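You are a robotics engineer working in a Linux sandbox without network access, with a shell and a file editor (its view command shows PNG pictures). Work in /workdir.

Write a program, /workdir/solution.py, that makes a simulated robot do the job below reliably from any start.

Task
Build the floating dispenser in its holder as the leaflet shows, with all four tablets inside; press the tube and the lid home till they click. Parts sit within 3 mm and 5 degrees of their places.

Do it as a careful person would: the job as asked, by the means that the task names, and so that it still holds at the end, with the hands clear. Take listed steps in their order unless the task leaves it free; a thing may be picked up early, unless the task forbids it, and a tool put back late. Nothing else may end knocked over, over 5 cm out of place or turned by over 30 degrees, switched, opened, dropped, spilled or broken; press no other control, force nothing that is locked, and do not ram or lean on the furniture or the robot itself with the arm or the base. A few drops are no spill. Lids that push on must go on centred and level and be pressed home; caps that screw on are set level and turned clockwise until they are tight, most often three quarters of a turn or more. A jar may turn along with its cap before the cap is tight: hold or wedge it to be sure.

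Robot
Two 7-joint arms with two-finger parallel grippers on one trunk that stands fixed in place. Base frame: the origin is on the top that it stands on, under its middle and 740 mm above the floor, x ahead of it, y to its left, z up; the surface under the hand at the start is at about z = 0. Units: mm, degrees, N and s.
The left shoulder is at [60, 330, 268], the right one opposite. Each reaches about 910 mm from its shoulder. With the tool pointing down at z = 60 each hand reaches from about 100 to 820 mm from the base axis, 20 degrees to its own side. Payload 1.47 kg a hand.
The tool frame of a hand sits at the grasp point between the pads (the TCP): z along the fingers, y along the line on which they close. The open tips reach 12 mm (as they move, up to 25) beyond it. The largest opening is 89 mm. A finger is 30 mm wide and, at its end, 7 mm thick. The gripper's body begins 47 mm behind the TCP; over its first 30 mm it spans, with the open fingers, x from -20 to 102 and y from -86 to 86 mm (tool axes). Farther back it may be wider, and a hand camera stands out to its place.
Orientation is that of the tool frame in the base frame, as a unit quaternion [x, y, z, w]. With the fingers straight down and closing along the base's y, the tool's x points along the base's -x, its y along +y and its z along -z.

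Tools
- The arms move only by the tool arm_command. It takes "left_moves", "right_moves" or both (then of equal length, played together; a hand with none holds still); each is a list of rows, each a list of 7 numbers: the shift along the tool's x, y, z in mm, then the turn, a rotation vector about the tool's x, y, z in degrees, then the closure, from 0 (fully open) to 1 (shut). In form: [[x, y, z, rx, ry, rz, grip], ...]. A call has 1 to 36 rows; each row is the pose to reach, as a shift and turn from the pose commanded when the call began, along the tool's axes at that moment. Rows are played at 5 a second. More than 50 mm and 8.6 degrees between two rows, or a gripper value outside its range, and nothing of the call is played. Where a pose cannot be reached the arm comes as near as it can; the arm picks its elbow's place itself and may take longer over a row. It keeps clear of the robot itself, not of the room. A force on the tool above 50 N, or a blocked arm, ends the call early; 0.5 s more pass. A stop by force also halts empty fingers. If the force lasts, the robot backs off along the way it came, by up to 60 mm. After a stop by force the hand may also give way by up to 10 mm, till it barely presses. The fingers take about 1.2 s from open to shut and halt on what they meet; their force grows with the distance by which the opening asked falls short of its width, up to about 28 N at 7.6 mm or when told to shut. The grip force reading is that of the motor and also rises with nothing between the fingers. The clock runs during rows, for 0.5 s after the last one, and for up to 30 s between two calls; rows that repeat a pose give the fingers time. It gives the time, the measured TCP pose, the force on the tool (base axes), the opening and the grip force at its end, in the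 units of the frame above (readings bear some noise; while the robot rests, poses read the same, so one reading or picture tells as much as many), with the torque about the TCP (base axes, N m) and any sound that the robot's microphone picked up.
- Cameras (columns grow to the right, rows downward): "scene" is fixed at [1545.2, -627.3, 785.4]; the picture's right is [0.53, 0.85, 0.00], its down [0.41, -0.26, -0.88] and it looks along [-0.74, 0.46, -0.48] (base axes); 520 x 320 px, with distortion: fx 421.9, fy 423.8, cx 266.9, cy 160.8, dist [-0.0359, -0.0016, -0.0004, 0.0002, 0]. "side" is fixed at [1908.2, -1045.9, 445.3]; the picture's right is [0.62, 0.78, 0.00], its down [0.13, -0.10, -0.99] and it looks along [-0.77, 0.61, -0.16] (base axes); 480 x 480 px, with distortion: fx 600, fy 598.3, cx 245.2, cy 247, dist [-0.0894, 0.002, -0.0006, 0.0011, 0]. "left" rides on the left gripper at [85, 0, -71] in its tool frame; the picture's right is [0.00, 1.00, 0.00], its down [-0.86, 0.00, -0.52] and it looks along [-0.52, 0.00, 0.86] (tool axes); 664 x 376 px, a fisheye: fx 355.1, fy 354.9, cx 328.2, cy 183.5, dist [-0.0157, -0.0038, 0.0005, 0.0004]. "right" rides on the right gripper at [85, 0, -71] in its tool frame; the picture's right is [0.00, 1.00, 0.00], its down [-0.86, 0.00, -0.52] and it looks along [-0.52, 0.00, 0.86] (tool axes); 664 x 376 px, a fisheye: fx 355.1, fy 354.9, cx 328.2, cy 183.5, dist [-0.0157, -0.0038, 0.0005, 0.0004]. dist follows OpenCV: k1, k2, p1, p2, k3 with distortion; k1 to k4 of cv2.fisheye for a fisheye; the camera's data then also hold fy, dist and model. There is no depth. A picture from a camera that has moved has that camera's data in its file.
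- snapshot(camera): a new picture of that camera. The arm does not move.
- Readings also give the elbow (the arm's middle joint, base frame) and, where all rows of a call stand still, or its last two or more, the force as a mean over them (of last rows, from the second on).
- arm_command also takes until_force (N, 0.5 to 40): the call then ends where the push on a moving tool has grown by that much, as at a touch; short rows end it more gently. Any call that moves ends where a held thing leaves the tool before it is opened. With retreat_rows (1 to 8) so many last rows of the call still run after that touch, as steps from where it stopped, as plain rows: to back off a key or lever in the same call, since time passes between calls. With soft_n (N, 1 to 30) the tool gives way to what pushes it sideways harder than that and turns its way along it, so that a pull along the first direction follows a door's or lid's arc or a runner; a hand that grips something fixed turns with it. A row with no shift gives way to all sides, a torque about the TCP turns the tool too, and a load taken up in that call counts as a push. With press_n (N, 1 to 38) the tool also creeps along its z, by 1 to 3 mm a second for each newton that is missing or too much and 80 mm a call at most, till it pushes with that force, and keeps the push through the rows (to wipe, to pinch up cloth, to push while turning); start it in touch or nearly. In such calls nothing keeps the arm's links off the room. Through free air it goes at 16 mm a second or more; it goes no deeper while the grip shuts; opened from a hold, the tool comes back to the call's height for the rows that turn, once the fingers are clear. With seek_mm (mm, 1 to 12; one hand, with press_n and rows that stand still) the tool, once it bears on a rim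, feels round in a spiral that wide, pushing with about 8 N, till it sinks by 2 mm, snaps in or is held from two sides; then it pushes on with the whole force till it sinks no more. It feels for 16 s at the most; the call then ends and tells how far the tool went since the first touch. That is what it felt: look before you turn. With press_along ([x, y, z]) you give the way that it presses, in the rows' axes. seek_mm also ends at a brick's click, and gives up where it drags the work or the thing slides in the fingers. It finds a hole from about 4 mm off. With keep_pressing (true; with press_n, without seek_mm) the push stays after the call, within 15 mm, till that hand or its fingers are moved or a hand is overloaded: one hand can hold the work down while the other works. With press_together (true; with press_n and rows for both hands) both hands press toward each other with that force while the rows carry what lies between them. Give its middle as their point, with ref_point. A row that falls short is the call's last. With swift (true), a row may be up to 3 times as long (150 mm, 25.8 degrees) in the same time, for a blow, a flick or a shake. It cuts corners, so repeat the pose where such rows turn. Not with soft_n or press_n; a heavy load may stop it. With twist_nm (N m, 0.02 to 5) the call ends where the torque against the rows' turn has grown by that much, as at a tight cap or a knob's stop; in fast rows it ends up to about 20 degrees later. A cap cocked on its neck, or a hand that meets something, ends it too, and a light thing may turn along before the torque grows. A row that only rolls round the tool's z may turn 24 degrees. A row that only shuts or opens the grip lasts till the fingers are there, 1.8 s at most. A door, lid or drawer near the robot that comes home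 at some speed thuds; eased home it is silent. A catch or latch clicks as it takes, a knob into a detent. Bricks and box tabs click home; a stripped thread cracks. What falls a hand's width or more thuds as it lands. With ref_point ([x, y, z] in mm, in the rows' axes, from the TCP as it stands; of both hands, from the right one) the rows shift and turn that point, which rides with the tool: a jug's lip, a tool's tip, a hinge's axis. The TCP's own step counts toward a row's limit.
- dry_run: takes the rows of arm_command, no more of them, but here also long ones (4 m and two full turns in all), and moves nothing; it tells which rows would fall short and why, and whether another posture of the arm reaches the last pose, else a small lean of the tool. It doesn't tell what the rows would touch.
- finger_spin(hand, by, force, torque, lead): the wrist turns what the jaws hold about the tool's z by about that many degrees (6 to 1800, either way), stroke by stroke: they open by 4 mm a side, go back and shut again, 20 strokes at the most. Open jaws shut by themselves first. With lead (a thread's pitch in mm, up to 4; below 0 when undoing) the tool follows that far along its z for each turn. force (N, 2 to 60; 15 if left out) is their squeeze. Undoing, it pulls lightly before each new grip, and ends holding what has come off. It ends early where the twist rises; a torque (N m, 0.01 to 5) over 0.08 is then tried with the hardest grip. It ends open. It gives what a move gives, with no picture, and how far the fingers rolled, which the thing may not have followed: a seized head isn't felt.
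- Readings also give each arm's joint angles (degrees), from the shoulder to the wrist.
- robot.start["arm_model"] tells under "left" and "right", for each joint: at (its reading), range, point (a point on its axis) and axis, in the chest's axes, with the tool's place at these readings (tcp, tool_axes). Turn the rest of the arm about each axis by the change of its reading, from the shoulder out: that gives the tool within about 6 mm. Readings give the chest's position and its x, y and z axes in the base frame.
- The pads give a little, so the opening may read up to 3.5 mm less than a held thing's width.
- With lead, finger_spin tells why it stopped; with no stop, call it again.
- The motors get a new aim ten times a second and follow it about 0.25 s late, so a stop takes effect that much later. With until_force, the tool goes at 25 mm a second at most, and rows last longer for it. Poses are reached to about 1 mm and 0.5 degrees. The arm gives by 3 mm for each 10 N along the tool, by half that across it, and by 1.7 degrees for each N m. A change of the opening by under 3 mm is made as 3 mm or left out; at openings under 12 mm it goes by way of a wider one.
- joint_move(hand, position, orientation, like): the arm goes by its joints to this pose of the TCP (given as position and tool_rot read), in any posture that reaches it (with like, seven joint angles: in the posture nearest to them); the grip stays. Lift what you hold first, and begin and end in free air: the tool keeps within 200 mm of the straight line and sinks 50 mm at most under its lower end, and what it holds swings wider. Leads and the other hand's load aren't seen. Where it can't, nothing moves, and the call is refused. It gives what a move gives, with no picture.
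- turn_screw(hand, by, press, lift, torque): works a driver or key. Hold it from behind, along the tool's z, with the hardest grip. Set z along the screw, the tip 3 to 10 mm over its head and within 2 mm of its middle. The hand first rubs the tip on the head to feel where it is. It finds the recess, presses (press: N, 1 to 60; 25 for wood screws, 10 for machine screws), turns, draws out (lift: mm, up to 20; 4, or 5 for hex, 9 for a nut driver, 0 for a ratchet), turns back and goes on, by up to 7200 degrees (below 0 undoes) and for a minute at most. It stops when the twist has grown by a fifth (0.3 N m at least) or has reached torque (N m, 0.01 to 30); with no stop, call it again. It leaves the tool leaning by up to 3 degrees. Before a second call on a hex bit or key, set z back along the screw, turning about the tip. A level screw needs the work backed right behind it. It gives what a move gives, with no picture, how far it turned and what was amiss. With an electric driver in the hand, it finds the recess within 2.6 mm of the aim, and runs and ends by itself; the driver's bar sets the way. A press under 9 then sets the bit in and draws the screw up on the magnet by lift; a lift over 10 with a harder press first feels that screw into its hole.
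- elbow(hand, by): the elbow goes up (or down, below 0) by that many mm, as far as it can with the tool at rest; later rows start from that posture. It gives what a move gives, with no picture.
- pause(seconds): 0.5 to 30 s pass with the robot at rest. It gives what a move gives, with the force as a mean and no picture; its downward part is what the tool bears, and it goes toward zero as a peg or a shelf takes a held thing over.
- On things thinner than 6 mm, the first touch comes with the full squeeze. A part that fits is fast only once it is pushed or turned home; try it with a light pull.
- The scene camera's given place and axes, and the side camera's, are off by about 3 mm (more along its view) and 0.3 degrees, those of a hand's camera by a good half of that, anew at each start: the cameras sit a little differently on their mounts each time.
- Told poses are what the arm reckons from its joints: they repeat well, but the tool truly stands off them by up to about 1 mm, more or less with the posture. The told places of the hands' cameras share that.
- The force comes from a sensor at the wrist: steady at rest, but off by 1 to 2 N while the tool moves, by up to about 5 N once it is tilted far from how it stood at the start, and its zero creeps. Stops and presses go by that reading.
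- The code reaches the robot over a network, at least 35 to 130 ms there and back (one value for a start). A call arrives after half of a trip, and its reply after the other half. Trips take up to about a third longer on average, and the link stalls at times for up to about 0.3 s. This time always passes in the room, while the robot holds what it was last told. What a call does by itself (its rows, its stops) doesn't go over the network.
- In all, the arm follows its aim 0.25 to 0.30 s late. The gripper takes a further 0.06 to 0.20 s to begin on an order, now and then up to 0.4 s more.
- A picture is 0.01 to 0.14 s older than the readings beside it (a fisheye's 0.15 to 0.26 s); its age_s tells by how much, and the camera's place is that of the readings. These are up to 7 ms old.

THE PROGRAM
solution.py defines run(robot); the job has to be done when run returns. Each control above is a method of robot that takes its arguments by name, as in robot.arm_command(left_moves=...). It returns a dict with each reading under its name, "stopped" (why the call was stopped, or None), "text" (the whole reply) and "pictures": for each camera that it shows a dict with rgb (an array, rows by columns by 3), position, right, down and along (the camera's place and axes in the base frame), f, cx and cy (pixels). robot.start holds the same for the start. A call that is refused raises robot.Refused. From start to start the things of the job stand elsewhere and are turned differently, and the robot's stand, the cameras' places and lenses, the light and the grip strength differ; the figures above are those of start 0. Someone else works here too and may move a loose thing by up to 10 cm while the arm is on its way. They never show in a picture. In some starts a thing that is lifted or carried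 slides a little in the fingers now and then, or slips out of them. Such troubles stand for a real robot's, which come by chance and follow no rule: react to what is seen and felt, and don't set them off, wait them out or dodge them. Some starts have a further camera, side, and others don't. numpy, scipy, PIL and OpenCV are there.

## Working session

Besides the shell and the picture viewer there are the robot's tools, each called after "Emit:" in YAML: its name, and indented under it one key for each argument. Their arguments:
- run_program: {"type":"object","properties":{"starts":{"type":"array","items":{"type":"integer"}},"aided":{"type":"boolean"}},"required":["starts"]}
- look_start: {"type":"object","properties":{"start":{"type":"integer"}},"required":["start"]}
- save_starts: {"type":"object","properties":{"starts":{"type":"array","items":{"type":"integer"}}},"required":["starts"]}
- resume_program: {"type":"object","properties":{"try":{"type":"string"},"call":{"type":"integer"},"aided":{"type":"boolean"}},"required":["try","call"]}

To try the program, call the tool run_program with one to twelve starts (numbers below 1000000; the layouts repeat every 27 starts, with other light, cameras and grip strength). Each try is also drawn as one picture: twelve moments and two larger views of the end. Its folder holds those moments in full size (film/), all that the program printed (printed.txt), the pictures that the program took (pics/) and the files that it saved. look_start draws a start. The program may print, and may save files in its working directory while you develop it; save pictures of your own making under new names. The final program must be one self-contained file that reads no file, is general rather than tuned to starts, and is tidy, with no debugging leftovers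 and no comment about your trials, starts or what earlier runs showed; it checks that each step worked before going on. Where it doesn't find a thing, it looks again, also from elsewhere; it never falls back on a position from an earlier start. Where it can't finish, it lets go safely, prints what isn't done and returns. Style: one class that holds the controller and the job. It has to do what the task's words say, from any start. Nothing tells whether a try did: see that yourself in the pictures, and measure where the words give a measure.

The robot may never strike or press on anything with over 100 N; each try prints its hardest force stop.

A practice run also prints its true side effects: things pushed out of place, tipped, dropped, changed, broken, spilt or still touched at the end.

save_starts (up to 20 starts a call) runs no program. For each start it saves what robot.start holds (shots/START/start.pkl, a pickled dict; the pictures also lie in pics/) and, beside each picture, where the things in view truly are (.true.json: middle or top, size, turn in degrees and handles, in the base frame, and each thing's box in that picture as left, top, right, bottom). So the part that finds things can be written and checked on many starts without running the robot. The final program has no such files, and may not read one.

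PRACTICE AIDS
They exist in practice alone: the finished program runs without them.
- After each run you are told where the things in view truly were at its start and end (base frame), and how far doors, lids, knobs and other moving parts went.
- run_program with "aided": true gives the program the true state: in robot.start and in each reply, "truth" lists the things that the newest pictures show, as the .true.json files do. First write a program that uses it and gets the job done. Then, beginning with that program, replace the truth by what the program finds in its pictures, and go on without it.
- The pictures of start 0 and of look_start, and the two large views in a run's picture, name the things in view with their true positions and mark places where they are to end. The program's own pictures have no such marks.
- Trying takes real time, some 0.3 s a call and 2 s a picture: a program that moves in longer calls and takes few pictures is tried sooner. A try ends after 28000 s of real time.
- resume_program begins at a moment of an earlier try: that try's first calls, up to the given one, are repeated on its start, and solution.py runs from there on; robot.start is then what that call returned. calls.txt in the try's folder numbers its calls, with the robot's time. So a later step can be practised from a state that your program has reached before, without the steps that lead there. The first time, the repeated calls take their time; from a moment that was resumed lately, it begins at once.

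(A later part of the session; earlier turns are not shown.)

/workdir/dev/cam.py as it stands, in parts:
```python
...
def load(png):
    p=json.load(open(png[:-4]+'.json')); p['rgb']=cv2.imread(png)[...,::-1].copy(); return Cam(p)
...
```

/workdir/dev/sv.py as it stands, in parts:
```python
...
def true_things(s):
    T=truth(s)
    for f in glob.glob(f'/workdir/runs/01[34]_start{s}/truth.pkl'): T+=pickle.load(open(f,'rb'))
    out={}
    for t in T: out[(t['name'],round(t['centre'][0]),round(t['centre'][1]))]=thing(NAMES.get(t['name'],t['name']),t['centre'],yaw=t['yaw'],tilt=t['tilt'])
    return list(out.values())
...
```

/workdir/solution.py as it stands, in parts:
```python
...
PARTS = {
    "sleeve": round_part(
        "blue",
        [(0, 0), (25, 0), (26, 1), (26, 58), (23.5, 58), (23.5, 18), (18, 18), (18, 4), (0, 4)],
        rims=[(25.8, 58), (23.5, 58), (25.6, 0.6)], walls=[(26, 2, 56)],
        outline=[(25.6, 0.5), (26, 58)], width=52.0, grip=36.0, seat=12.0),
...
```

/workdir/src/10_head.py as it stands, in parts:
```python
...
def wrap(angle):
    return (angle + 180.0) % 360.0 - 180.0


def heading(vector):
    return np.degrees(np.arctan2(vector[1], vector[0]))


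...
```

```bash
cd /workdir; cat src/60_job.py
```

```text
# ------------------------------------------------------------------------------------------
# The job
# ------------------------------------------------------------------------------------------
class Setback(Exception):
    """A step went otherwise than planned; the job goes on from a fresh look."""


class DispenserBuilder:
    def __init__(self, robot):
        self.robot, self.readings = robot, robot.start
        self.chains = {hand: arm_chain(robot.start["arm_model"][hand], robot.start) for hand in HANDS}
        self.opening = dict.fromkeys(HANDS, FULL_OPENING)
        self.mounts = {hand: np.zeros(6) for hand in HANDS}
        self.holders = {}            # the holder as each hand has measured it
        self.parking, self.parked_arm = {}, {}
        self.active = None           # the hand that is away from its parking place
        self.held = None             # the part in the active hand, in the tool frame
        self.loose, self.built = [], []
        self.offset = np.zeros(3)    # of the assembly in the holder
        self.ruled_out = []          # places of discs that proved not to be the ballast
        self.holder = self.table = self.furniture = None

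    def note(self, text):
        print(f"{self.readings['clock']:6.1f} s  {text}")

    # ---- readings and plain moves ------------------------------------------------------------
    def pose(self, hand):
        return (np.array(self.readings[hand + "_position"], float),
                Rotation.from_quat(self.readings[hand + "_tool_rot"]).as_matrix())

    def angles(self, hand):
        return np.array(self.readings[hand + "_joint angles"], float)

    def width(self, hand):
        return self.readings[hand + "_gripper_width"]

    def play(self, hand, poses, **options):
        """Plays poses as rows. Tells whether the call was stopped at a touch that was asked for."""
        for first in range(0, len(poses), CALL_ROWS):
            pos, rot = self.pose(hand)
            rows = [[*(place - pos) @ rot, *turn_between(rot, facing) @ rot, 1 - self.opening[hand] / FULL_OPENING]
                    for place, facing in poses[first:first + CALL_ROWS]]
            self.readings = self.robot.arm_command(**{hand + "_moves": np.array(rows).tolist()}, **options)
            stopped = self.readings["stopped"]
            if self.held and self.width(hand) < PARTS[self.held.kind].width - 12:
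                raise Setback(f"the {self.held.kind} slipped out of the fingers")
            if stopped and options:
                return True
            if stopped:
                raise Setback(stopped)
            if "press_n" not in options and np.linalg.norm(self.pose(hand)[0] - poses[:first + CALL_ROWS][-1][0]) > 12:
                raise Setback("the arm fell short")
        return False

    def straight(self, hand, pos, rot=None, step=ROW_SHIFT, **options):
        begin, facing = self.pose(hand)
        rotation = np.zeros(3) if rot is None else turn_between(facing, rot)
        count = int(np.ceil(max(np.linalg.norm(pos - begin) / step, np.linalg.norm(rotation) / ROW_TURN, 1)))
        shares = np.minimum(np.arange(1, count + 2) / count, 1)
        return self.play(hand, [(begin + share * (pos - begin), turn(share * rotation) @ facing) for share in shares],
                         **options)

    def settle(self, hand, pos, rot):
        """Goes to a pose nearby and corrects what the arm leaves over."""
        for _ in range(4):
            if np.linalg.norm(self.pose(hand)[0] - pos) < 0.45:
                break
            self.straight(hand, pos, rot, step=15)

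    def feel(self, hand, pos, force, rot=None):
        """Goes slowly towards a place; tells whether something was touched on the way."""
        return self.straight(hand, pos, rot, step=5, until_force=force)

    def set_fingers(self, hand, opening):
        self.opening[hand] = min(opening, FULL_OPENING)
        self.play(hand, [self.pose(hand)] * 3)

    def joint_move(self, hand, pos, rot, posture):
        self.readings = self.robot.joint_move(
            hand=hand, position=pos.tolist(), orientation=Rotation.from_matrix(rot).as_quat().tolist(),
            like=posture.tolist())
        if self.readings["stopped"]:
            raise Setback(self.readings["stopped"])

    def look(self, hand):
        picture = self.robot.snapshot(camera=hand)["pictures"][hand]
        return remounted(make_view(picture, self.width(hand)), self.mounts[hand])

    # ---- free space and routes -----------------------------------------------------------------
    def obstacles(self, hand, without=()):
        """What is in the way of a hand, apart from some parts and pieces of furniture."""
        return ([distance for name, distance in self.furniture.items() if name not in without]
                + [part_solid(part) for part in self.loose + self.built if not any(part is each for each in without)]
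                + [drum(self.chains[each].points[0] * [1, 1, 0], UP, 68, 680) for each in HANDS]
                + self.parked_arm.get(OTHER[hand], []))

    def arm_gaps(self, hand, postures):
        """Gaps between the arm's links and the room, the assembly and the other arm."""
        things = [*self.furniture.values(), *map(part_solid, self.built), floor_at(0.0)]
        return clearances([arm_balls(self.chains[hand], each) for each in postures],
                          things + self.parked_arm.get(OTHER[hand], []))

    def hand_gaps(self, hand, poses, opening, held=None, without=(), floor=None):
        """Gaps between the hand, with what it holds, and all else."""
        fingers, body = hand_balls(opening)
        balls = np.vstack([fingers, body] + ([part_balls(held)] if held else []))
        gaps = clearances([placed_balls(balls, *pose) for pose in poses], self.obstacles(hand, without))
        low = clearances([placed_balls(body if floor is None else balls, *pose) for pose in poses], [floor_at(floor or 0.0)])
        return np.vstack([gaps, low])

    def postures_along(self, hand, angles, poses):
        """The postures that the arm takes along poses, or None if it can't follow them."""
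        postures = [angles]
        for pos, rot in poses:
            postures.append(follow(self.chains[hand], postures[-1], pos, rot))
            if postures[-1] is None or abs(postures[-1] - postures[-2]).max() > 25:
                return None
        return postures

    def can_work(self, hand, above, pos, rot, angles=None):
        """Whether the arm can go from `above` to `pos`, starting from `angles` or with its elbow up."""
        angles = natural_posture(self.chains[hand], hand, above, rot) if angles is None else angles
        line = [(place, rot) for place in np.linspace(above, pos, int(np.linalg.norm(above - pos) / 30) + 2)]
        postures = None if angles is None else self.postures_along(hand, angles, line)
        return postures is not None and self.arm_gaps(hand, postures).min() > 8

    def route(self, hand, pos, rot, then):
        """The lowest clear way to a pose from which the arm can go on to `then`, or None."""
        chain, angles = self.chains[hand], self.angles(hand)
        begin, end = polar(chain, hand, *self.pose(hand)), polar(chain, hand, pos, rot)
        begin[3] = angles[6] + 180 + wrap(begin[3] - angles[6] - 180)
        opening = max(self.width(hand), self.opening[hand])
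        ways = [[begin, end]]
        for rise in (0, 50, 110, 180, 260):
            for nearest, farthest in ((0, 999), (300, 560), (350, 420)):
                height = max(begin[2], end[2]) + rise
                ways.append([begin, *(np.array([each[0], np.clip(each[1], nearest, farthest), height, *each[3:]])
                                      for each in (begin, end)), end])

        def is_clear(gaps):
            return (gaps.min(1) > np.minimum(gaps[:, [0, -1]].min(1) - 2, 20)).all()

        for corners in ways:
            poses = sweep(chain, hand, corners)
            if not is_clear(self.hand_gaps(hand, [self.pose(hand), *poses], opening, self.held, floor=LOOSE_TOP)):
                continue
            postures = self.postures_along(hand, angles, poses)
            if postures is not None and is_clear(self.arm_gaps(hand, postures)) \
                    and self.can_work(hand, pos, then, rot, postures[-1]):
                return poses + poses[-1:]
        return None

    def raise_elbow(self, hand):
        """Takes back the elbow's sideways drift, where there is room for that."""
        chain, angles = self.chains[hand], self.angles(hand)
        posture = follow(chain, angles, *self.pose(hand), elbow_up=True)
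        if posture is None or abs(posture - angles).max() < 8:
            return
        between = np.linspace(angles, posture, 5)
        gaps = self.hand_gaps(hand, [forward(chain, each)[:2] for each in between], self.width(hand), self.held)
        if gaps.min() > 10 and self.arm_gaps(hand, between[1:]).min() > 8:
            self.joint_move(hand, *self.pose(hand), posture)

    def travel(self, hand, pos, rot, then=None):
        """Moves a hand through free air, after parking the other one."""
        if self.active not in (hand, None):
            self.park(self.active)
        self.active, then = hand, pos if then is None else then
        poses = self.route(hand, pos, rot, then) if self.held or abs(self.angles(hand)[2]) < 15 else None
        if poses is None:
            self.raise_elbow(hand)
            poses = self.route(hand, pos, rot, then)
        if poses is None:
            raise Setback("no clear way for the arm")
        self.play(hand, poses)

    def park(self, hand):
        roll = np.clip(self.angles(hand)[6] + 180, 45, 315)
        self.travel(hand, *cartesian(self.chains[hand], hand, [*self.parking[hand], roll, 0.0]))
        self.raise_elbow(hand)
        self.active = None

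    def choose_parking(self, hand):
        """A place high up and as far to the hand's own side as the wall allows."""
        chain = self.chains[hand]
        for outward in (60, 45, 30, 15, 0, -10, -20):
            place = [SIDE[hand] * outward, 320.0, 400.0]
            poses = [cartesian(chain, hand, [*place, roll, 0.0]) for roll in range(45, 360, 45)]
            body = [placed_balls(hand_balls(FULL_OPENING)[1], *pose) for pose in poses]
            balls = np.vstack([*body, arm_balls(chain, natural_posture(chain, hand, *poses[3]))])
            if clearances([balls], self.furniture.values()).min() > 25:
                break
        self.parking[hand], self.parked_arm[hand] = place, [ball_cluster(balls + [0, 0, 0, 15])]

    def effort(self, hand, pos, rot):
        """Rough cost of bringing a hand to a pose; it grows near the wrist's stops."""
        now, then = (polar(self.chains[hand], hand, *pose) for pose in (self.pose(hand), (pos, rot)))
        return (abs(then[3] - self.angles(hand)[6] - 180) / 90 + max(0.0, abs(then[3] - 180) - 135) / 10
                + max(0.0, abs(then[1] - 440) - 150) / 50 + abs(then[0] - now[0]) / 90 + 2 * (hand != self.active))

    # ---- looking -------------------------------------------------------------------------------
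    def survey(self):
        """Looks over the table with both hands and finds the furniture and the parts."""
        order = sorted(HANDS, key=lambda hand: SIDE[hand] * self.pose(hand)[0][1])
        for hand in order:
            self.straight(hand, np.maximum(self.pose(hand)[0], [-np.inf, -np.inf, LEAFLET_TOP + 65]))
        views, leaflet = [], None
        for count, (place, tilt) in enumerate(SURVEY_POSES, 1):
            for hand in order:
                pos, rot = np.array(place, float) * [1, SIDE[hand], 1], attitude(0.0, tilt)
                self.joint_move(hand, pos, rot, natural_posture(self.chains[hand], hand, pos, rot))
                views.append(self.look(hand))
            if count >= 2:
                self.holder, leaflet = find_holder(views), find_leaflet(views)
                if self.holder is not None and leaflet is not None:
                    break
        else:
            raise Setback("the holder and the leaflet were not both found")
        self.table = cv2.convexHull(GROUND[ground_maps(views)["table"] > 0].astype(np.float32))
        self.furniture = furniture(self.holder, leaflet, find_wall(views, self.holder, leaflet))
        self.update(views)
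        self.note(f"holder at {self.holder[:2].round()}, {len(self.loose)} parts in sight")
        for hand in HANDS:
            self.choose_parking(hand)

    def is_open_table(self, place, margin=0.0):
        """Whether a place is on the table, within reach and clear of the furniture."""
        shoulders = min(np.hypot(*(place - chain.points[0])[:2]) for chain in self.chains.values())
        point = np.array([[place[0], place[1], 20.0]])
        return (cv2.pointPolygonTest(self.table, (float(place[0]), float(place[1])), True) > 25 + margin
                and 75 + margin < shoulders < 950
                and all(self.furniture[name](point)[0] > 8 + margin for name in ("leaflet", "socket", "mast_foot")))

    def update(self, views):
        """Brings the list of loose parts up to date with what some views show."""
        wanted = BUILD_ORDER[len(self.built):]
        found = find_parts(views, wanted, self.is_open_table, self.built)
        kept = [part for part in self.loose if not any(is_gone(view, part) for view in views)]
        self.loose = []
        for part in found:
            twins = [old for old in kept if np.linalg.norm(old.centre - part.centre) < 30]
            kept = [old for old in kept if not any(old is twin for twin in twins)]
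            known = sum(other.kind == part.kind for other in self.loose + kept)
            if twins or part.match > 0.8 or known < sum(LOOKS_LIKE.get(kind, kind) == part.kind for kind in wanted):
                self.loose.append(part)
        self.loose += kept

    def viewpoints(self, point, distance, tilts, off_axis, hands=HANDS):
        """Poses from which a hand's camera sees a point, the handiest first."""
        options = [(hand, looking_at(point, distance, rot, off_axis), rot, rank) for hand in hands
                   for rank, tilt in enumerate(tilts) for rot in (attitude(yaw, tilt) for yaw in range(0, 360, 15))]
        for hand, pos, rot, _ in sorted(options, key=lambda each: self.effort(*each[:3]) + 2 * each[3]):
            if self.hand_gaps(hand, [(pos, rot)], FULL_OPENING, floor=LOOSE_TOP).min() > 20 \
                    and self.can_work(hand, pos, pos, rot):
                yield hand, pos, rot

    def calibrate(self, hand):
        """Measures the holder and the mount of a hand's camera from several sides."""
        point, views, yaws = np.array([*self.holder[:2], BOLT_TOP]), [], []
        while len(views) < 5:
            others = (pose for pose in self.viewpoints(point, 210, (0, -20), 20, [hand])
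                      if all(abs(wrap(yaw_and_tilt(pose[2])[0] - yaw)) > 55 + 30 * (len(yaws) < 3) for yaw in yaws))
            _, pos, rot = next(others, (None, None, None))
            if pos is None:
                break
            self.travel(hand, pos, rot)
            views.append(self.look(hand))
            yaws.append(yaw_and_tilt(rot)[0])
            result = fit_holder_and_mount(views, self.holder) if len(views) >= 3 else None
            if result:
                self.holders[hand], self.mounts[hand] = result
                return
        self.note(f"the {hand} hand has no good view of the holder")

    def candidates(self, kind):
        """The loose parts that may be of a kind. The ballast is the disc with the least tint."""
        parts = [part for part in self.loose if part.kind == LOOKS_LIKE.get(kind, kind)]
        if kind == "ballast":
            parts = sorted((part for part in parts if all(
                np.linalg.norm(part.centre - place) > 20 for place in self.ruled_out)), key=lambda part: part.tint)
            return parts[:1] if parts and (parts[0].tint < TINT_LIMIT or len(parts) + len(self.ruled_out) > 4) else []
        return parts

    def search(self, kind, near):
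        """Looks over the table, beginning near a place, till a part of that kind is in sight."""
        cells = np.array([[*cell, 10.0] for cell in GROUND[::8, ::8].reshape(-1, 2)])
        cells = cells[[self.is_open_table(cell) for cell in cells]]
        while len(cells) and not self.candidates(kind):
            point = cells[np.linalg.norm(cells - near, axis=1).argmin()]
            unseen = np.linalg.norm(cells - point, axis=1) > 60
            for hand, pos, rot in self.viewpoints(point, 400, (-15, 10), 22):
                self.opening[hand] = FULL_OPENING
                self.travel(hand, pos, rot)
                view = self.look(hand)
                self.update([view])
                unseen &= ~(in_picture(view, project(view, cells), 45) & ~behind_fingers(view, cells, 6.0)
                            & (sight_lines(view, project(view, cells))[:, 2] < -0.7))
                break
            cells = cells[unseen]
        if not self.candidates(kind):
            raise Setback(f"no {kind} is in sight")

    # ---- planning grasps -----------------------------------------------------------------------
    def grasps(self, part, lowest, hand, attitudes, without=()):
        """Those of some tool orientations with which a hand can take a part or leave it there,
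        as (cost, orientation), the best first."""
        options, opening = [], min(PARTS[part.kind].width + 24, FULL_OPENING)
        for rot in attitudes:
            pos = grasp_position(part, rot, lowest)
            above = hover_position(part, pos, rot)
            line = [(place, rot) for place in np.linspace(above, pos, 5)]
            gap = self.hand_gaps(hand, line, opening, without=[part, *without]).min()
            if gap > 3:
                options.append((self.effort(hand, above, rot) + max(0.0, 16 - gap) / 3, rot, above, pos))
        for cost, rot, above, pos in sorted(options, key=lambda each: each[0]):
            if self.can_work(hand, above, pos, rot):
                yield cost, rot

    def seat(self, hand, kind):
        """A part as it is to sit in the dispenser, by a hand's own measure of the holder."""
        below = sum(part.kind == kind for part in self.built) * PARTS[kind].height
        place = [*self.holders.get(hand, self.holder)[:2], PARTS[kind].seat + below + PARTS[kind].height / 2]
        return thing(kind, place + self.offset)

    def mouth(self):
        return max([SOCKET_TOP] + [part.centre[2] + PARTS[part.kind].height / 2 for part in self.built])

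    def insertion(self, hand, kind):
        """The best tool orientation in which a hand can build a part in, or None."""
        shape, seat, options = PARTS[kind], self.seat(hand, kind), []
        for yaw in range(0, 360, 15):
            rot = attitude(yaw)
            pos = grasp_position(seat, rot, shape.grip)
            above = pos + UP * (self.mouth() + 30 - (seat.centre[2] - shape.height / 2))
            pos[2] = max(pos[2], self.mouth() + tip_reach(shape.width) - 15)
            gap = self.hand_gaps(hand, [(above, rot), (pos, rot)], shape.width + 16, in_tool(seat, pos, rot)
                                 if kind == "float" else None, ["plate", "socket", *self.built]).min()
            if gap > 10:
                options.append((self.effort(hand, above, rot) + max(0.0, 30 - gap) / 10, rot, above, pos))
        return next((rot for _, rot, above, pos in sorted(options, key=lambda each: each[0])
                     if hand in self.holders and self.can_work(hand, above, pos, rot)), None)

    def direct_grasp(self, part, hands, without=()):
        """The best (cost, hand, orientation) to take an upright part from straight above, or None."""
        if slant(part.axis) > 20:
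            return None
        attitudes = [attitude(yaw) for yaw in range(0, 360, 10)]
        options = [(cost, hand, rot) for hand in hands
                   for cost, rot in islice(self.grasps(part, PARTS[part.kind].grip, hand, attitudes, without), 1)]
        return min(options, key=lambda each: each[0], default=None)

    def free_spots(self, part, radius):
        """Places with room for a part and the fingers round it, the nearest and roomiest first."""
        cells = np.array([[*cell, 10.0] for cell in GROUND[::5, ::5].reshape(-1, 2)])
        gap = np.min([distance(cells) for distance in self.obstacles(HANDS[0], [part])], axis=0) - radius
        reach = np.array([np.linalg.norm((cells - chain.points[0])[:, :2], axis=1) for chain in self.chains.values()])
        cost = (np.linalg.norm(cells - part.centre, axis=1) + 4 * np.maximum(70 - gap, 0)
                + 3 * np.maximum(abs(reach - 450) - 130, 0).min(0))
        spots = []
        for index in np.argsort(cost):
            if gap[index] > 30 and self.is_open_table(cells[index], radius + 40) and all(
                    np.linalg.norm(cells[index] - spot) > 55 for spot in spots):
                spots.append(cells[index])
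                if len(spots) == 14:
                    break
        return spots

    def set_down(self, hand, part, held, hands):
        """Where and how a hand can leave a part that it holds as `held`, so that one of `hands`
        can go on with it: (the part there, tool orientation), or None."""
        shape = PARTS[part.kind]
        for spot in self.free_spots(part, max(shape.radius, shape.height / 2 * is_lying(held))):
            pass

    # ---- handling ------------------------------------------------------------------------------
```

```bash
cd /workdir; cat dev/lib.py dev/sv.py dev/truth.py dev/x_survey.py; cat runs/011_start1/calls.txt | head -30; ls runs/011_start1 runs/011_start1/pics | head -60
```

```text
import glob,json,sys,os,pickle,time
for _f in sorted(glob.glob('/workdir/src/*.py')): exec(compile(open(_f).read(),_f,'exec'))
np.set_printoptions(precision=2,suppress=True,linewidth=200)
def loadv(png,opening=None,mount=None):
    p=json.load(open(png[:-4]+'.json')); p['rgb']=cv2.imread(png)[...,::-1]
    v=make_view(p,opening); return v if mount is None else remounted(v,mount)
def draw(v,parts,half=None,scale=3,gain=1.5,shape=None):
    im=cv2.resize(np.clip(v.rgb[...,::-1]*gain,0,255).astype(np.uint8),None,fx=scale,fy=scale,interpolation=cv2.INTER_CUBIC)
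    for p in parts:
        P,_=visible_edges(shape or PARTS[p.kind],p.centre,p.axis,v.pos); P=P[~behind_fingers(v,P,.3)]
        for u in (project(v,P)+.5)*scale-.5: cv2.circle(im,(int(round(u[0])),int(round(u[1]))),1,(0,0,255),-1)
    if half:
        u=np.clip((project(v,parts[0].centre)*scale).astype(int),0,[im.shape[1],im.shape[0]]); h=int(half*scale); im=cv2.copyMakeBorder(im,h,h,h,h,0)[u[1]:u[1]+2*h,u[0]:u[0]+2*h]
    return im
def tile(ims,cols,out='/workdir/dev/a.png',size=None):
    if size: ims=[cv2.resize(i,size,interpolation=cv2.INTER_AREA) for i in ims]
    ims=list(ims)+[0*ims[0]]*(-len(ims)%cols)
    cv2.imwrite(out,np.vstack([np.hstack(ims[i:i+cols]) for i in range(0,len(ims),cols)]))
exec(open('/workdir/dev/lib.py').read()); exec(open('/workdir/dev/truth.py').read())
NAMES={'flow sleeve':'sleeve','ballast weight':'ballast','biofilm tablet':'tablet','float':'float','tablet tube':'tube','dispenser lid':'lid','leaflet':'leaflet'}
def survey(s):
    d=sorted(glob.glob(f'/workdir/runs/01[234]_start{s}'))[-1]
    fs=[f for f in sorted(glob.glob(d+'/pics/*.png')) if '/000' not in f]
    return [loadv(f,None if 'scene' in f else 88.7) for f in fs]
def true_things(s):
    T=truth(s)
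    for f in glob.glob(f'/workdir/runs/01[34]_start{s}/truth.pkl'): T+=pickle.load(open(f,'rb'))
    out={}
    for t in T: out[(t['name'],round(t['centre'][0]),round(t['centre'][1]))]=thing(NAMES.get(t['name'],t['name']),t['centre'],yaw=t['yaw'],tilt=t['tilt'])
    return list(out.values())
def mask_image(v):
    m=colour_masks(v); im=np.zeros(v.rgb.shape,np.uint8)
    for k,c in(('table',(0,120,0)),('blue',(255,80,0)),('pale',(255,255,255)),('dark',(90,90,90))): im[m[k]]=c
    return im
def bgr(v,gain=1.2): return np.clip(v.rgb[...,::-1]*gain,0,255).astype(np.uint8)
import json,glob,pickle,numpy as np
def truth(s):
    th={}
    for k in (s,s%27,s%27+27):
        for f in sorted(glob.glob(f'/workdir/shots/{k}/pics/*.true.json')):
            for t in json.load(open(f))['things']:
                th[(t['name'],tuple(t['centre']))]=t
    return list(th.values())
def start(s): return pickle.load(open(f'/workdir/shots/{s}/start.pkl','rb'))
def run(robot):
    import pickle
    st=robot.start; ch={h:arm_chain(st['arm_model'][h],st) for h in HANDS}; T=[]
    st=robot.arm_command(**{h+'_moves':[[0,0,-max(0,330-st[h+'_position'][2])*k/3,0,0,0,0] for k in(1,2,3)] for h in HANDS})
    order=sorted(HANDS,key=lambda h:SIDE[h]*st[h+'_position'][1])
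    for p,R in(([400,170,410.],attitude(0)),([250,190,375.],attitude(0,-31))):
        for h in order:
            q=np.array(p)*[1,SIDE[h],1]; like=natural_posture(ch[h],h,q,R); t=st['clock']
            st=robot.joint_move(hand=h,position=q.tolist(),orientation=Rotation.from_matrix(R).as_quat().tolist(),like=like.tolist())
            e=abs(like-st[h+'_joint angles']).max()
            if e>3 or st['stopped'] or st['clock']-t>3: print(h,round(st['clock']-t,1),e,st['stopped'])
        for h in HANDS: T+=robot.snapshot(camera=h).get('truth',[])
    T+=robot.snapshot(camera='scene').get('truth',[])
    pickle.dump(T,open('truth.pkl','wb'))
1 1.6 s arm_command
2 3.6 s arm_command
3 5.0 s arm_command
4 6.1 s arm_command
5 7.1 s arm_command
6 8.1 s arm_command
7 8.2 s snapshot
8 9.6 s arm_command
9 10.6 s arm_command
10 11.7 s arm_command
11 12.7 s arm_command
12 14.5 s arm_command
13 14.6 s snapshot
14 16.4 s arm_command
15 16.5 s snapshot
16 18.5 s arm_command
17 19.7 s arm_command
18 20.7 s arm_command
19 21.7 s arm_command
20 22.7 s arm_command
21 22.8 s snapshot
22 25.1 s arm_command
23 25.2 s snapshot
24 26.8 s arm_command
25 28.2 s arm_command
26 29.4 s arm_command
27 29.5 s snapshot
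28 32.3 s arm_command
29 34.6 s arm_command
30 36.5 s arm_command
runs/011_start1:
calls.txt
film
film.png
pics
printed.txt
solution.py

runs/011_start1/pics:
000_left.json
000_left.png
000_right.json
000_right.png
000_scene.json
000_scene.png
000_side.json
000_side.png
008_left.json
008_left.png
015_left.json
015_left.png
018_left.json
018_left.png
025_left.json
025_left.png
027_left.json
027_left.png
032_left.json
032_left.png
037_right.json
037_right.png
046_right.json
046_right.png
049_right.json
049_right.png
052_right.json
052_right.png
059_right.json
059_right.png
061_right.json
061_right.png
067_right.json
067_right.png
073_right.json
073_right.png
079_right.json
079_right.png
081_right.json
081_right.png
083_right.json
083_right.png
086_right.json
086_right.png
087_scene.json
087_scene.png
089_right.json
089_right.png
095_right.json
095_right.png
098_right.json
```

View /workdir/start0/pics/000_scene.png

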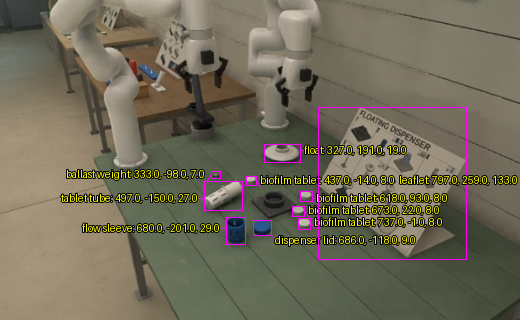

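```bash
cd /workdir; cat runs/011_start1/solution.py | tail -120; cat runs/011_start1/printed.txt | cut -c1-260 | tail -70
```

```text
        p0,R0=s.pose(h)
        p=p0 if p is None else np.array(p,float); R=R0 if R is None else R
        if g is not None: s.grip[h]=g
        d=R0.T@(p-p0); w=Rot.from_matrix(R0.T@R).as_rotvec(degrees=True)
        n=max(1,int(np.ceil(max(np.linalg.norm(d)/step,np.linalg.norm(w)/astep))))
        assert n+hold<=36,n
        rows=[[*map(float,d*k/n),*map(float,w*k/n),s.grip[h]] for k in range(1,n+1)]
        rows+=[rows[-1]]*hold
        s.last=s.r.arm_command(**{h+'_moves':rows},**kw)
        return s.last
    def fine(s,h,p,R,**kw):
        s.move(h,p,R,hold=2,**kw)
        for k in range(3):
            e=s.pose(h)[0]-p
            if np.linalg.norm(e)<.3: break
            s.move(h,p,R,hold=1)
        print('   fine',k,np.round(s.pose(h)[0]-p,1))
    def snap(s,c):
        return s.r.snapshot(camera=c)
    def view(s,h,P,yaw,tilt,dist,off=0):
        R=rz(yaw)@ry(-tilt)@DOWN
        a=np.radians(31.1-off)
        al=R@np.array([-np.sin(a),0,np.cos(a)])
        p=np.array(P)-al*dist-R@CAM
        s.move(h,p,R,hold=2)
        s.snap(h)
    def pick(s,h,xy,yaw,w,ztip,zup=150):
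        R=rz(yaw)@DOWN
        z=ztip+tip(w)
        s.move(h,[*xy,max(zup,z+60)],R,g=max(0,1-(w+22)/89))
        s.fine(h,[*xy,z+30],R); s.snap(h)
        s.fine(h,[*xy,z],R,step=15)
        s.move(h,g=1,hold=2); s.show(h,'grip'); s.snap(h)
        s.move(h,[*xy,zup],R,step=25,hold=2); s.show(h,'lift'); s.snap(h)
H=np.array([330.2,-49.5])
def part1(robot):
    d=Dev(robot)
    d.move('right',[400,-330,300])
    h='left'; R=rz(-20)@DOWN
    d.pick(h,[218.3,137],-20,52,38)
    d.move(h,[*H,130],R); d.fine(h,[*H,100],R); d.snap(h)
    d.move(h,[*H,55],R,step=5,until_force=6); d.show(h,'sleeve down'); d.snap(h)
    d.move(h,g=1-66/89,hold=2); d.show(h,'open'); 
    d.move(h,[*H,150],R,step=20)
    d.view(h,[*H,60],-20,0,170,10)
    d.move(h,[350,300,280],rz(10)@DOWN)
    h='right'; R=rz(-10)@DOWN
    d.move(h,[250,-100,200],R)
    d.view(h,[*H,60],0,0,170,10)
    d.move(h,[200,-60,180],rz(-40)@DOWN)
    d.pick(h,[160.7,-50.7],-40,34,4)
    d.move(h,[*H,130],R); d.fine(h,[*H,105],R); d.snap(h)
    d.move(h,[*H,70],R,step=4,until_force=3); d.show(h,'ballast down'); d.snap(h)
    d.move(h,d.pose(h)[0]+[0,0,1.5],R,hold=1)
    d.move(h,g=1-42/89,hold=3); d.show(h,'open'); 
    d.move(h,[*H,150],R,step=20)
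    d.view(h,[*H,60],0,-15,150,16)
    # tube
    a=np.array([np.cos(np.radians(91))*.996,np.sin(np.radians(91))*.996,.087]); c=np.array([435,-187,27.])
    d.move(h,[400,-130,220],rz(-130)@DOWN); R=rz(-269)@ry(45)@DOWN
    d.move(h,[420,-110,200],rz(-269)@DOWN,g=1-70/89)
    G=c+a*38; P=G-R[:,2]*8
    d.move(h,P-R[:,2]*70,R,hold=1); d.snap(h); d.fine(h,P,R,step=15); d.snap(h)
    d.move(h,g=1,hold=2); d.show(h,'tube grip'); d.snap(h)
    d.move(h,P+[0,0,140],R,step=25,hold=1); d.snap(h)
    R=rz(-269)@ry(-40)@DOWN
    d.move(h,P+[0,-20,140],R,hold=1); d.snap(h); d.show(h); print(d.last[h+'_joint angles']); d.snap('scene')
    d.move(h,P+[0,-20,50],R,step=5,until_force=4); d.show(h,'tube stand'); d.snap(h)
    S=d.pose(h)[0]+R[:,2]*8; print('stands at',S)
    d.move(h,g=1-70/89,hold=2); d.move(h,d.pose(h)[0]-R[:,2]*70+[0,0,30],R,step=20)
    d.move(h,[*S[:2],230],rz(-269)@DOWN)
    for y in(-269,-180,-90): d.view(h,[*S[:2],125],y,0,170,5)
    return d
def run(robot):
    d=part1(robot); H=np.array([330.3,-50.2])
    h='right'; R=rz(-60)@DOWN
    d.pick(h,[434.6,-158.6],-60,45,76,zup=200)
    d.move(h,[*H,200],R); d.fine(h,[*H,176],R); d.snap(h)
    d.move(h,[*H,115],R,step=5,until_force=5); d.show(h,'tube down'); d.snap(h)
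    for f in(16,20,25,30):
        d.move(h,hold=5,press_n=f); d.show(h,f'press {f}')
        if 'heard' in d.last['text']: break
    d.snap(h)
    d.move(h,g=1-60/89,hold=2); d.show(h,'open'); 
    d.move(h,[*H,230],R,step=20)
    H=np.array([330.2,-49.3])
    d.view(h,[*H,155],-60,0,170,5)
    d.view(h,[*H,155],-60,-15,150,16)
    def tab(h,xy,yaw,yaw2,off):
        R=rz(yaw2)@DOWN; G=H+off
        d.pick(h,xy,yaw,36,7,zup=210)
        d.move(h,[*G,210],R); d.fine(h,[*G,192],R); d.snap(h)
        d.move(h,[*G,170],R,step=3,until_force=3); d.show(h,'tab down')
        d.move(h,d.pose(h)[0]+[0,0,1],R,hold=1)
        d.move(h,g=1-43/89,hold=3); d.show(h,'open'); 
        d.move(h,[*H,215],R,step=20)
        d.view(h,[*H,155],yaw2,-15,150,16)
    d.move('right',[257,-175,230],rz(-60)@DOWN)
    tab('right',[257,-175],-60,-60,[0,0]); d.move('right',[257,-175,230],rz(-130)@DOWN); tab('right',[200,-272],-130,-60,[1,0])
    d.move('right',[380,-330,300],rz(-30)@DOWN)
    d.move('left',[400,57,250],rz(10)@DOWN)
    tab('left',[400,57],10,10,[0,0]); tab('left',[395,154],10,10,[0,-1])
    h='left'; R=rz(10)@DOWN
    d.move(h,[450,150,260],R)
    d.pick(h,[521,243],10,55.4,27,zup=220)
    d.move(h,[*H,220],R); d.fine(h,[*H,210],R); d.snap(h)
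    d.move(h,[*H,140],R,step=4,until_force=5); d.show(h,'float down'); d.snap(h)
    d.move(h,g=1-70/89,hold=2); d.show(h,'open'); 
    d.move(h,[*H,230],R,step=20)
    d.view(h,[*H,155],10,0,170,5)
    d.move(h,[230,19,230],R)
    d.pick(h,[230.4,19.4],10,53,5,zup=220)
    d.move(h,[*H,220],R); d.fine(h,[*H,192],R); d.snap(h)
    d.move(h,[*H,150],R,step=3,until_force=5); d.show(h,'lid down'); d.snap(h)
    for f in(10,14,18,22):
        d.move(h,hold=5,press_n=f); d.show(h,f'press {f}')
        if 'heard' in d.last['text']: break
    d.move(h,g=1-70/89,hold=2); d.show(h,'open'); 
    d.move(h,[*H,230],R,step=20)
    d.view(h,[*H,155],10,0,170,5); d.view(h,[*H,155],10,35,190,5)
lift t 16.4 p [217.2, 137.2, 150.0] F [0.1, 0.0, 0.1] w 52.1 gf 25.8 
   fine 2 [0.  0.2 0.4]
sleeve down t 25.1 p [330.7, -49.1, 72.5] F [-0.4, 0.3, 1.3] w 52.1 gf 25.5 ["stopped in row 8 (left hand): the force on the tool changed by as much as was asked; the commanded pose now lies on the row's line, as far along as the tool got"]
open t 26.8 p [330.7, -49.1, 72.5] F [0.0, 0.2, 0.9] w 66.1 gf 0.0 
   fine 2 [0.  0.2 0.3]
   fine 0 [ 0.2 -0.1  0.1]
grip t 47.6 p [160.9, -50.7, 28.6] F [-0.3, -0.5, 0.3] w 33.4 gf 27.0 
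lift t 49.7 p [161.0, -50.6, 149.7] F [-0.2, -0.4, -0.9] w 33.4 gf 27.4 
   fine 2 [-0.2 -0.6  0.1]
ballast down t 58.9 p [330.3, -49.9, 94.9] F [-0.3, -0.5, 1.0] w 33.4 gf 27.2 ["stopped in row 5 (right hand): the force on the tool changed by as much as was asked; the commanded pose now lies on the row's line, as far along as the tool got"]
open t 61.8 p [329.7, -50.1, 96.3] F [0.0, 0.1, 0.0] w 42.6 gf 0.1 
   fine 2 [0.1 0.2 0.4]
tube grip t 82.7 p [434.3, -143.3, 36.4] F [-0.2, -0.9, 0.2] w 44.5 gf 26.2 
 t 88.1 p [434.3, -163.5, 175.7] F [-0.5, 0.4, -1.7] w 44.5 gf 26.4 
[58.3, -13.9, -50.1, 142.9, 40.5, 48.2, 69.6]
tube stand t 92.1 p [434.6, -163.5, 107.0] F [-0.7, 0.3, -0.3] w 44.5 gf 26.8 ["stopped in row 16 (right hand): the force on the tool changed by as much as was asked; the commanded pose now lies on the row's line, as far along as the tool got"]
stands at [ 434.51025448 -158.35848232  100.87164446]
   fine 2 [ 0.7  0.1 -0.9]
   fine 2 [-0.3  0.2  0.1]
grip t 118.4 p [434.4, -158.3, 99.5] F [-0.3, -0.3, 0.3] w 44.1 gf 25.6 
lift t 120.5 p [434.0, -158.2, 200.5] F [-0.4, 0.1, -0.4] w 44.1 gf 25.8 
   fine 2 [ 0.7 -0.5  0. ]
tube down t 129.4 p [330.2, -50.2, 131.1] F [-0.1, -0.2, 1.3] w 44.1 gf 26.5 ["stopped in row 12 (right hand): the force on the tool changed by as much as was asked; the commanded pose now lies on the row's line, as far along as the tool got"]
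press 16 t 131.3 p [331.3, -49.0, 130.4] F [-2.1, -2.5, 15.1] w 44.1 gf 26.9 
press 20 t 133.1 p [331.4, -48.1, 129.2] F [-3.7, -3.5, 19.1] w 44.1 gf 26.2 ['heard: snap']
open t 135.7 p [331.1, -48.5, 129.7] F [0.1, -0.1, 0.1] w 60.4 gf 0.1 
   fine 1 [0.1 0.  0.2]
   fine 2 [-0.5 -0.2  0. ]
grip t 152.8 p [256.6, -175.2, 31.4] F [0.0, 0.1, 0.3] w 35.3 gf 27.0 
lift t 155.5 p [257.2, -174.5, 210.1] F [-0.2, -0.1, 0.2] w 35.3 gf 26.8 
   fine 2 [ 0.  -0.2  0.4]
tab down t 163.4 p [330.4, -48.9, 179.9] F [-0.2, -0.4, 1.3] w 35.3 gf 26.5 ["stopped in row 6 (right hand): the force on the tool changed by as much as was asked; the commanded pose now lies on the row's line, as far along as the tool got"]
open t 166.3 p [330.2, -49.1, 180.8] F [-0.2, -0.2, 0.3] w 43.3 gf 0.1 
   fine 2 [ 3.1  1.4 13.5]
   fine 2 [ 6.   2.7 32.1]
grip t 182.5 p [206.0, -269.3, 63.3] F [-0.3, 0.2, 0.2] w 0.0 gf 21.3 
lift t 184.8 p [199.9, -272.3, 210.2] F [0.2, 0.2, -0.1] w 0.0 gf 21.9 
   fine 2 [-0.7  0.4 -0.2]
tab down t 194.1 p [331.8, -49.4, 169.8] F [-0.1, 0.2, 0.6] w 0.0 gf 21.9 
open t 197.9 p [331.9, -49.5, 171.6] F [0.6, 0.3, 2.6] w 55.9 gf 0.2 
   fine 0 [0.2 0.2 0. ]
   fine 2 [-0.5  0.   0.4]
grip t 216.6 p [399.5, 56.9, 31.8] F [-0.2, 0.1, 1.0] w 36.1 gf 26.8 
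lift t 219.3 p [400.9, 57.0, 209.7] F [0.0, 0.3, 0.4] w 36.1 gf 27.2 
   fine 0 [-0.2 -0.2 -0.1]
tab down t 224.2 p [330.5, -49.4, 179.6] F [-0.5, 0.4, 1.0] w 36.1 gf 27.1 ["stopped in row 7 (left hand): the force on the tool changed by as much as was asked; the commanded pose now lies on the row's line, as far along as the tool got"]
open t 227.0 p [330.4, -49.4, 180.4] F [-0.1, 0.4, 0.9] w 42.9 gf 0.0 ['heard: thud']
   fine 2 [-0.8  0.  -0.3]
   fine 2 [-0.1 -0.4  0.8]
grip t 243.9 p [394.9, 154.9, 32.3] F [-0.2, 0.2, 1.1] w 36.1 gf 27.1 
lift t 246.6 p [395.6, 153.5, 209.6] F [0.1, -0.1, 0.4] w 36.1 gf 27.2 
   fine 2 [0.1 0.1 0. ]
tab down t 255.0 p [330.0, -50.0, 179.6] F [0.0, 0.2, 1.2] w 36.1 gf 26.7 ["stopped in row 7 (left hand): the force on the tool changed by as much as was asked; the commanded pose now lies on the row's line, as far along as the tool got"]
open t 257.6 p [330.3, -50.5, 180.4] F [-0.4, 0.2, 0.9] w 42.6 gf 0.0 ['heard: thud']
   fine 2 [-0.2 -0.3  0.3]
   fine 2 [0.7 0.  0.1]
grip t 274.8 p [521.7, 243.0, 48.7] F [-0.1, 0.4, 0.3] w 55.9 gf 27.1 
lift t 277.3 p [521.1, 243.7, 220.1] F [0.0, 0.6, 0.2] w 55.9 gf 26.2 
   fine 2 [ 0.  -0.2 -0.1]
float down t 288.2 p [330.0, -49.1, 152.9] F [0.6, -0.3, 1.0] w 55.5 gf 26.5 ["stopped in row 17 (left hand): the force on the tool changed by as much as was asked; the commanded pose now lies on the row's line, as far along as the tool got"]
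open t 290.0 p [330.0, -49.2, 152.9] F [0.3, 0.2, 0.6] w 69.9 gf 0.0 
   fine 2 [-0.6  0.7  0.6]
   fine 2 [-0.4  0.2  0.6]
grip t 307.4 p [230.0, 19.7, 27.6] F [0.2, 0.2, 0.7] w 52.4 gf 26.7 
lift t 310.1 p [230.5, 18.9, 219.8] F [0.1, 0.3, 0.5] w 52.4 gf 26.8 
   fine 2 [ 0.4 -0.3  0.5]
lid down t 318.8 p [330.4, -50.0, 171.5] F [-0.4, -0.1, 1.3] w 52.4 gf 26.0 ["stopped in row 10 (left hand): the force on the tool changed by as much as was asked; the commanded pose now lies on the row's line, as far along as the tool got"]
press 10 t 320.7 p [330.6, -50.6, 171.2] F [-1.0, 1.0, 9.0] w 52.4 gf 26.4 
press 14 t 322.5 p [331.2, -50.8, 170.1] F [-2.0, 1.8, 13.7] w 52.4 gf 26.6 ['heard: snap']
open t 324.5 p [331.0, -50.6, 170.3] F [0.2, 0.4, 0.6] w 69.5 gf 0.0 
```

```bash
cd /workdir; cat > dev/t4.py <<'E'
exec(open('/workdir/dev/sv.py').read())
rooms=pickle.load(open('/workdir/dev/rooms.pkl','rb'))
for s in range(1,28):
    T=true_things(s); h,l,w=rooms[s]
    out=f'{s} H{h[:2].round().astype(int).tolist()} wall {heading(w[0]):.0f}/{w[1]:.0f} '
    for t in T:
        if t.kind in PARTS:
            r=[np.hypot(t.centre[0]-60,t.centre[1]-y) for y in (330,-330)]
            if min(r)>690 or (min(r)<230 and max(r)>690) or t.kind=='tube':
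                out+=f' {t.kind[:4]}({t.centre[0]:.0f},{t.centre[1]:.0f}|{r[0]:.0f},{r[1]:.0f}'+(f'|{wrap(t.yaw+180):.0f}' if t.kind=='tube' else '')+')'
    print(out,len([t for t in T if t.kind in PARTS]))
E
python dev/t4.py
```

```text
1 H[330, -50] wall 0/855  tube(435,-187|639,401|91) 9
2 H[275, -50] wall 0/810  tube(367,-111|537,377|-127) 13
3 H[330, 50] wall 0/860  tube(123,121|218,455|87) 9
4 H[275, 50] wall 0/815  tube(327,270|274,657|-14) 9
5 H[550, -30] wall -90/562  tube(780,-164|873,739|-169) 9
6 H[330, -150] wall 0/860  tabl(111,-422|754,105) tube(192,171|207,518|38) 9
7 H[500, -20] wall 90/510  tabl(738,-78|791,723) tube(595,-194|749,552|-30) tabl(738,-79|792,723) tube(595,-195|750,552|-30) 12
8 H[330, 50] wall 0/860  floa(231,375|177,725) tube(170,-56|401,295|34) 9
9 H[595, -20] wall 90/510  tabl(742,109|717,811) tabl(810,-227|934,757) tube(619,119|597,717|-28) lid(780,16|785,799) 9
10 H[275, -150] wall 0/805  tabl(217,-488|833,223) tube(273,23|374,412|-155) 9
11 H[325, -100] wall 0/855  tube(453,-56|551,479|94) 9
12 H[325, -150] wall 0/860  tube(502,120|489,631|-1) 9
13 H[280, -45] wall 0/810  tube(138,-4|343,335|-29) 9
14 H[330, -100] wall 0/860  tabl(200,-398|741,156) tube(174,136|225,480|-26) 9
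15 H[330, -50] wall 0/859  tube(402,22|460,491|-84) 9
16 H[550, -30] wall -90/565  ball(813,43|806,840) floa(730,-156|828,692) tube(691,21|703,722|14) 9
17 H[450, 30] wall 90/560  tube(352,141|348,554|-124) 9
18 H[280, -100] wall 0/810  tube(122,-49|384,288|51) 9
19 H[550, 30] wall 90/560  tube(283,110|313,493|-95) 9
20 H[445, -30] wall -90/560  slee(720,122|692,800) tube(505,199|464,691|-26) 9
21 H[325, -50] wall 0/855  tube(175,-218|560,161|39) 9
22 H[405, -155] wall 46/707  tube(192,-78|429,284|-121) 9
23 H[325, 50] wall 0/855  tube(259,359|201,717|110) 9
24 H[325, -100] wall 0/855  tube(447,83|459,566|96) 9
25 H[330, -150] wall 0/860  tube(443,-195|650,406|-150) lid(224,-373|722,170) 9
26 H[275, 50] wall 0/810  tube(146,-50|390,293|134) 9
27 H[595, -20] wall 90/510  tabl(737,-1|754,753) tube(497,-150|649,473|101) 9
```

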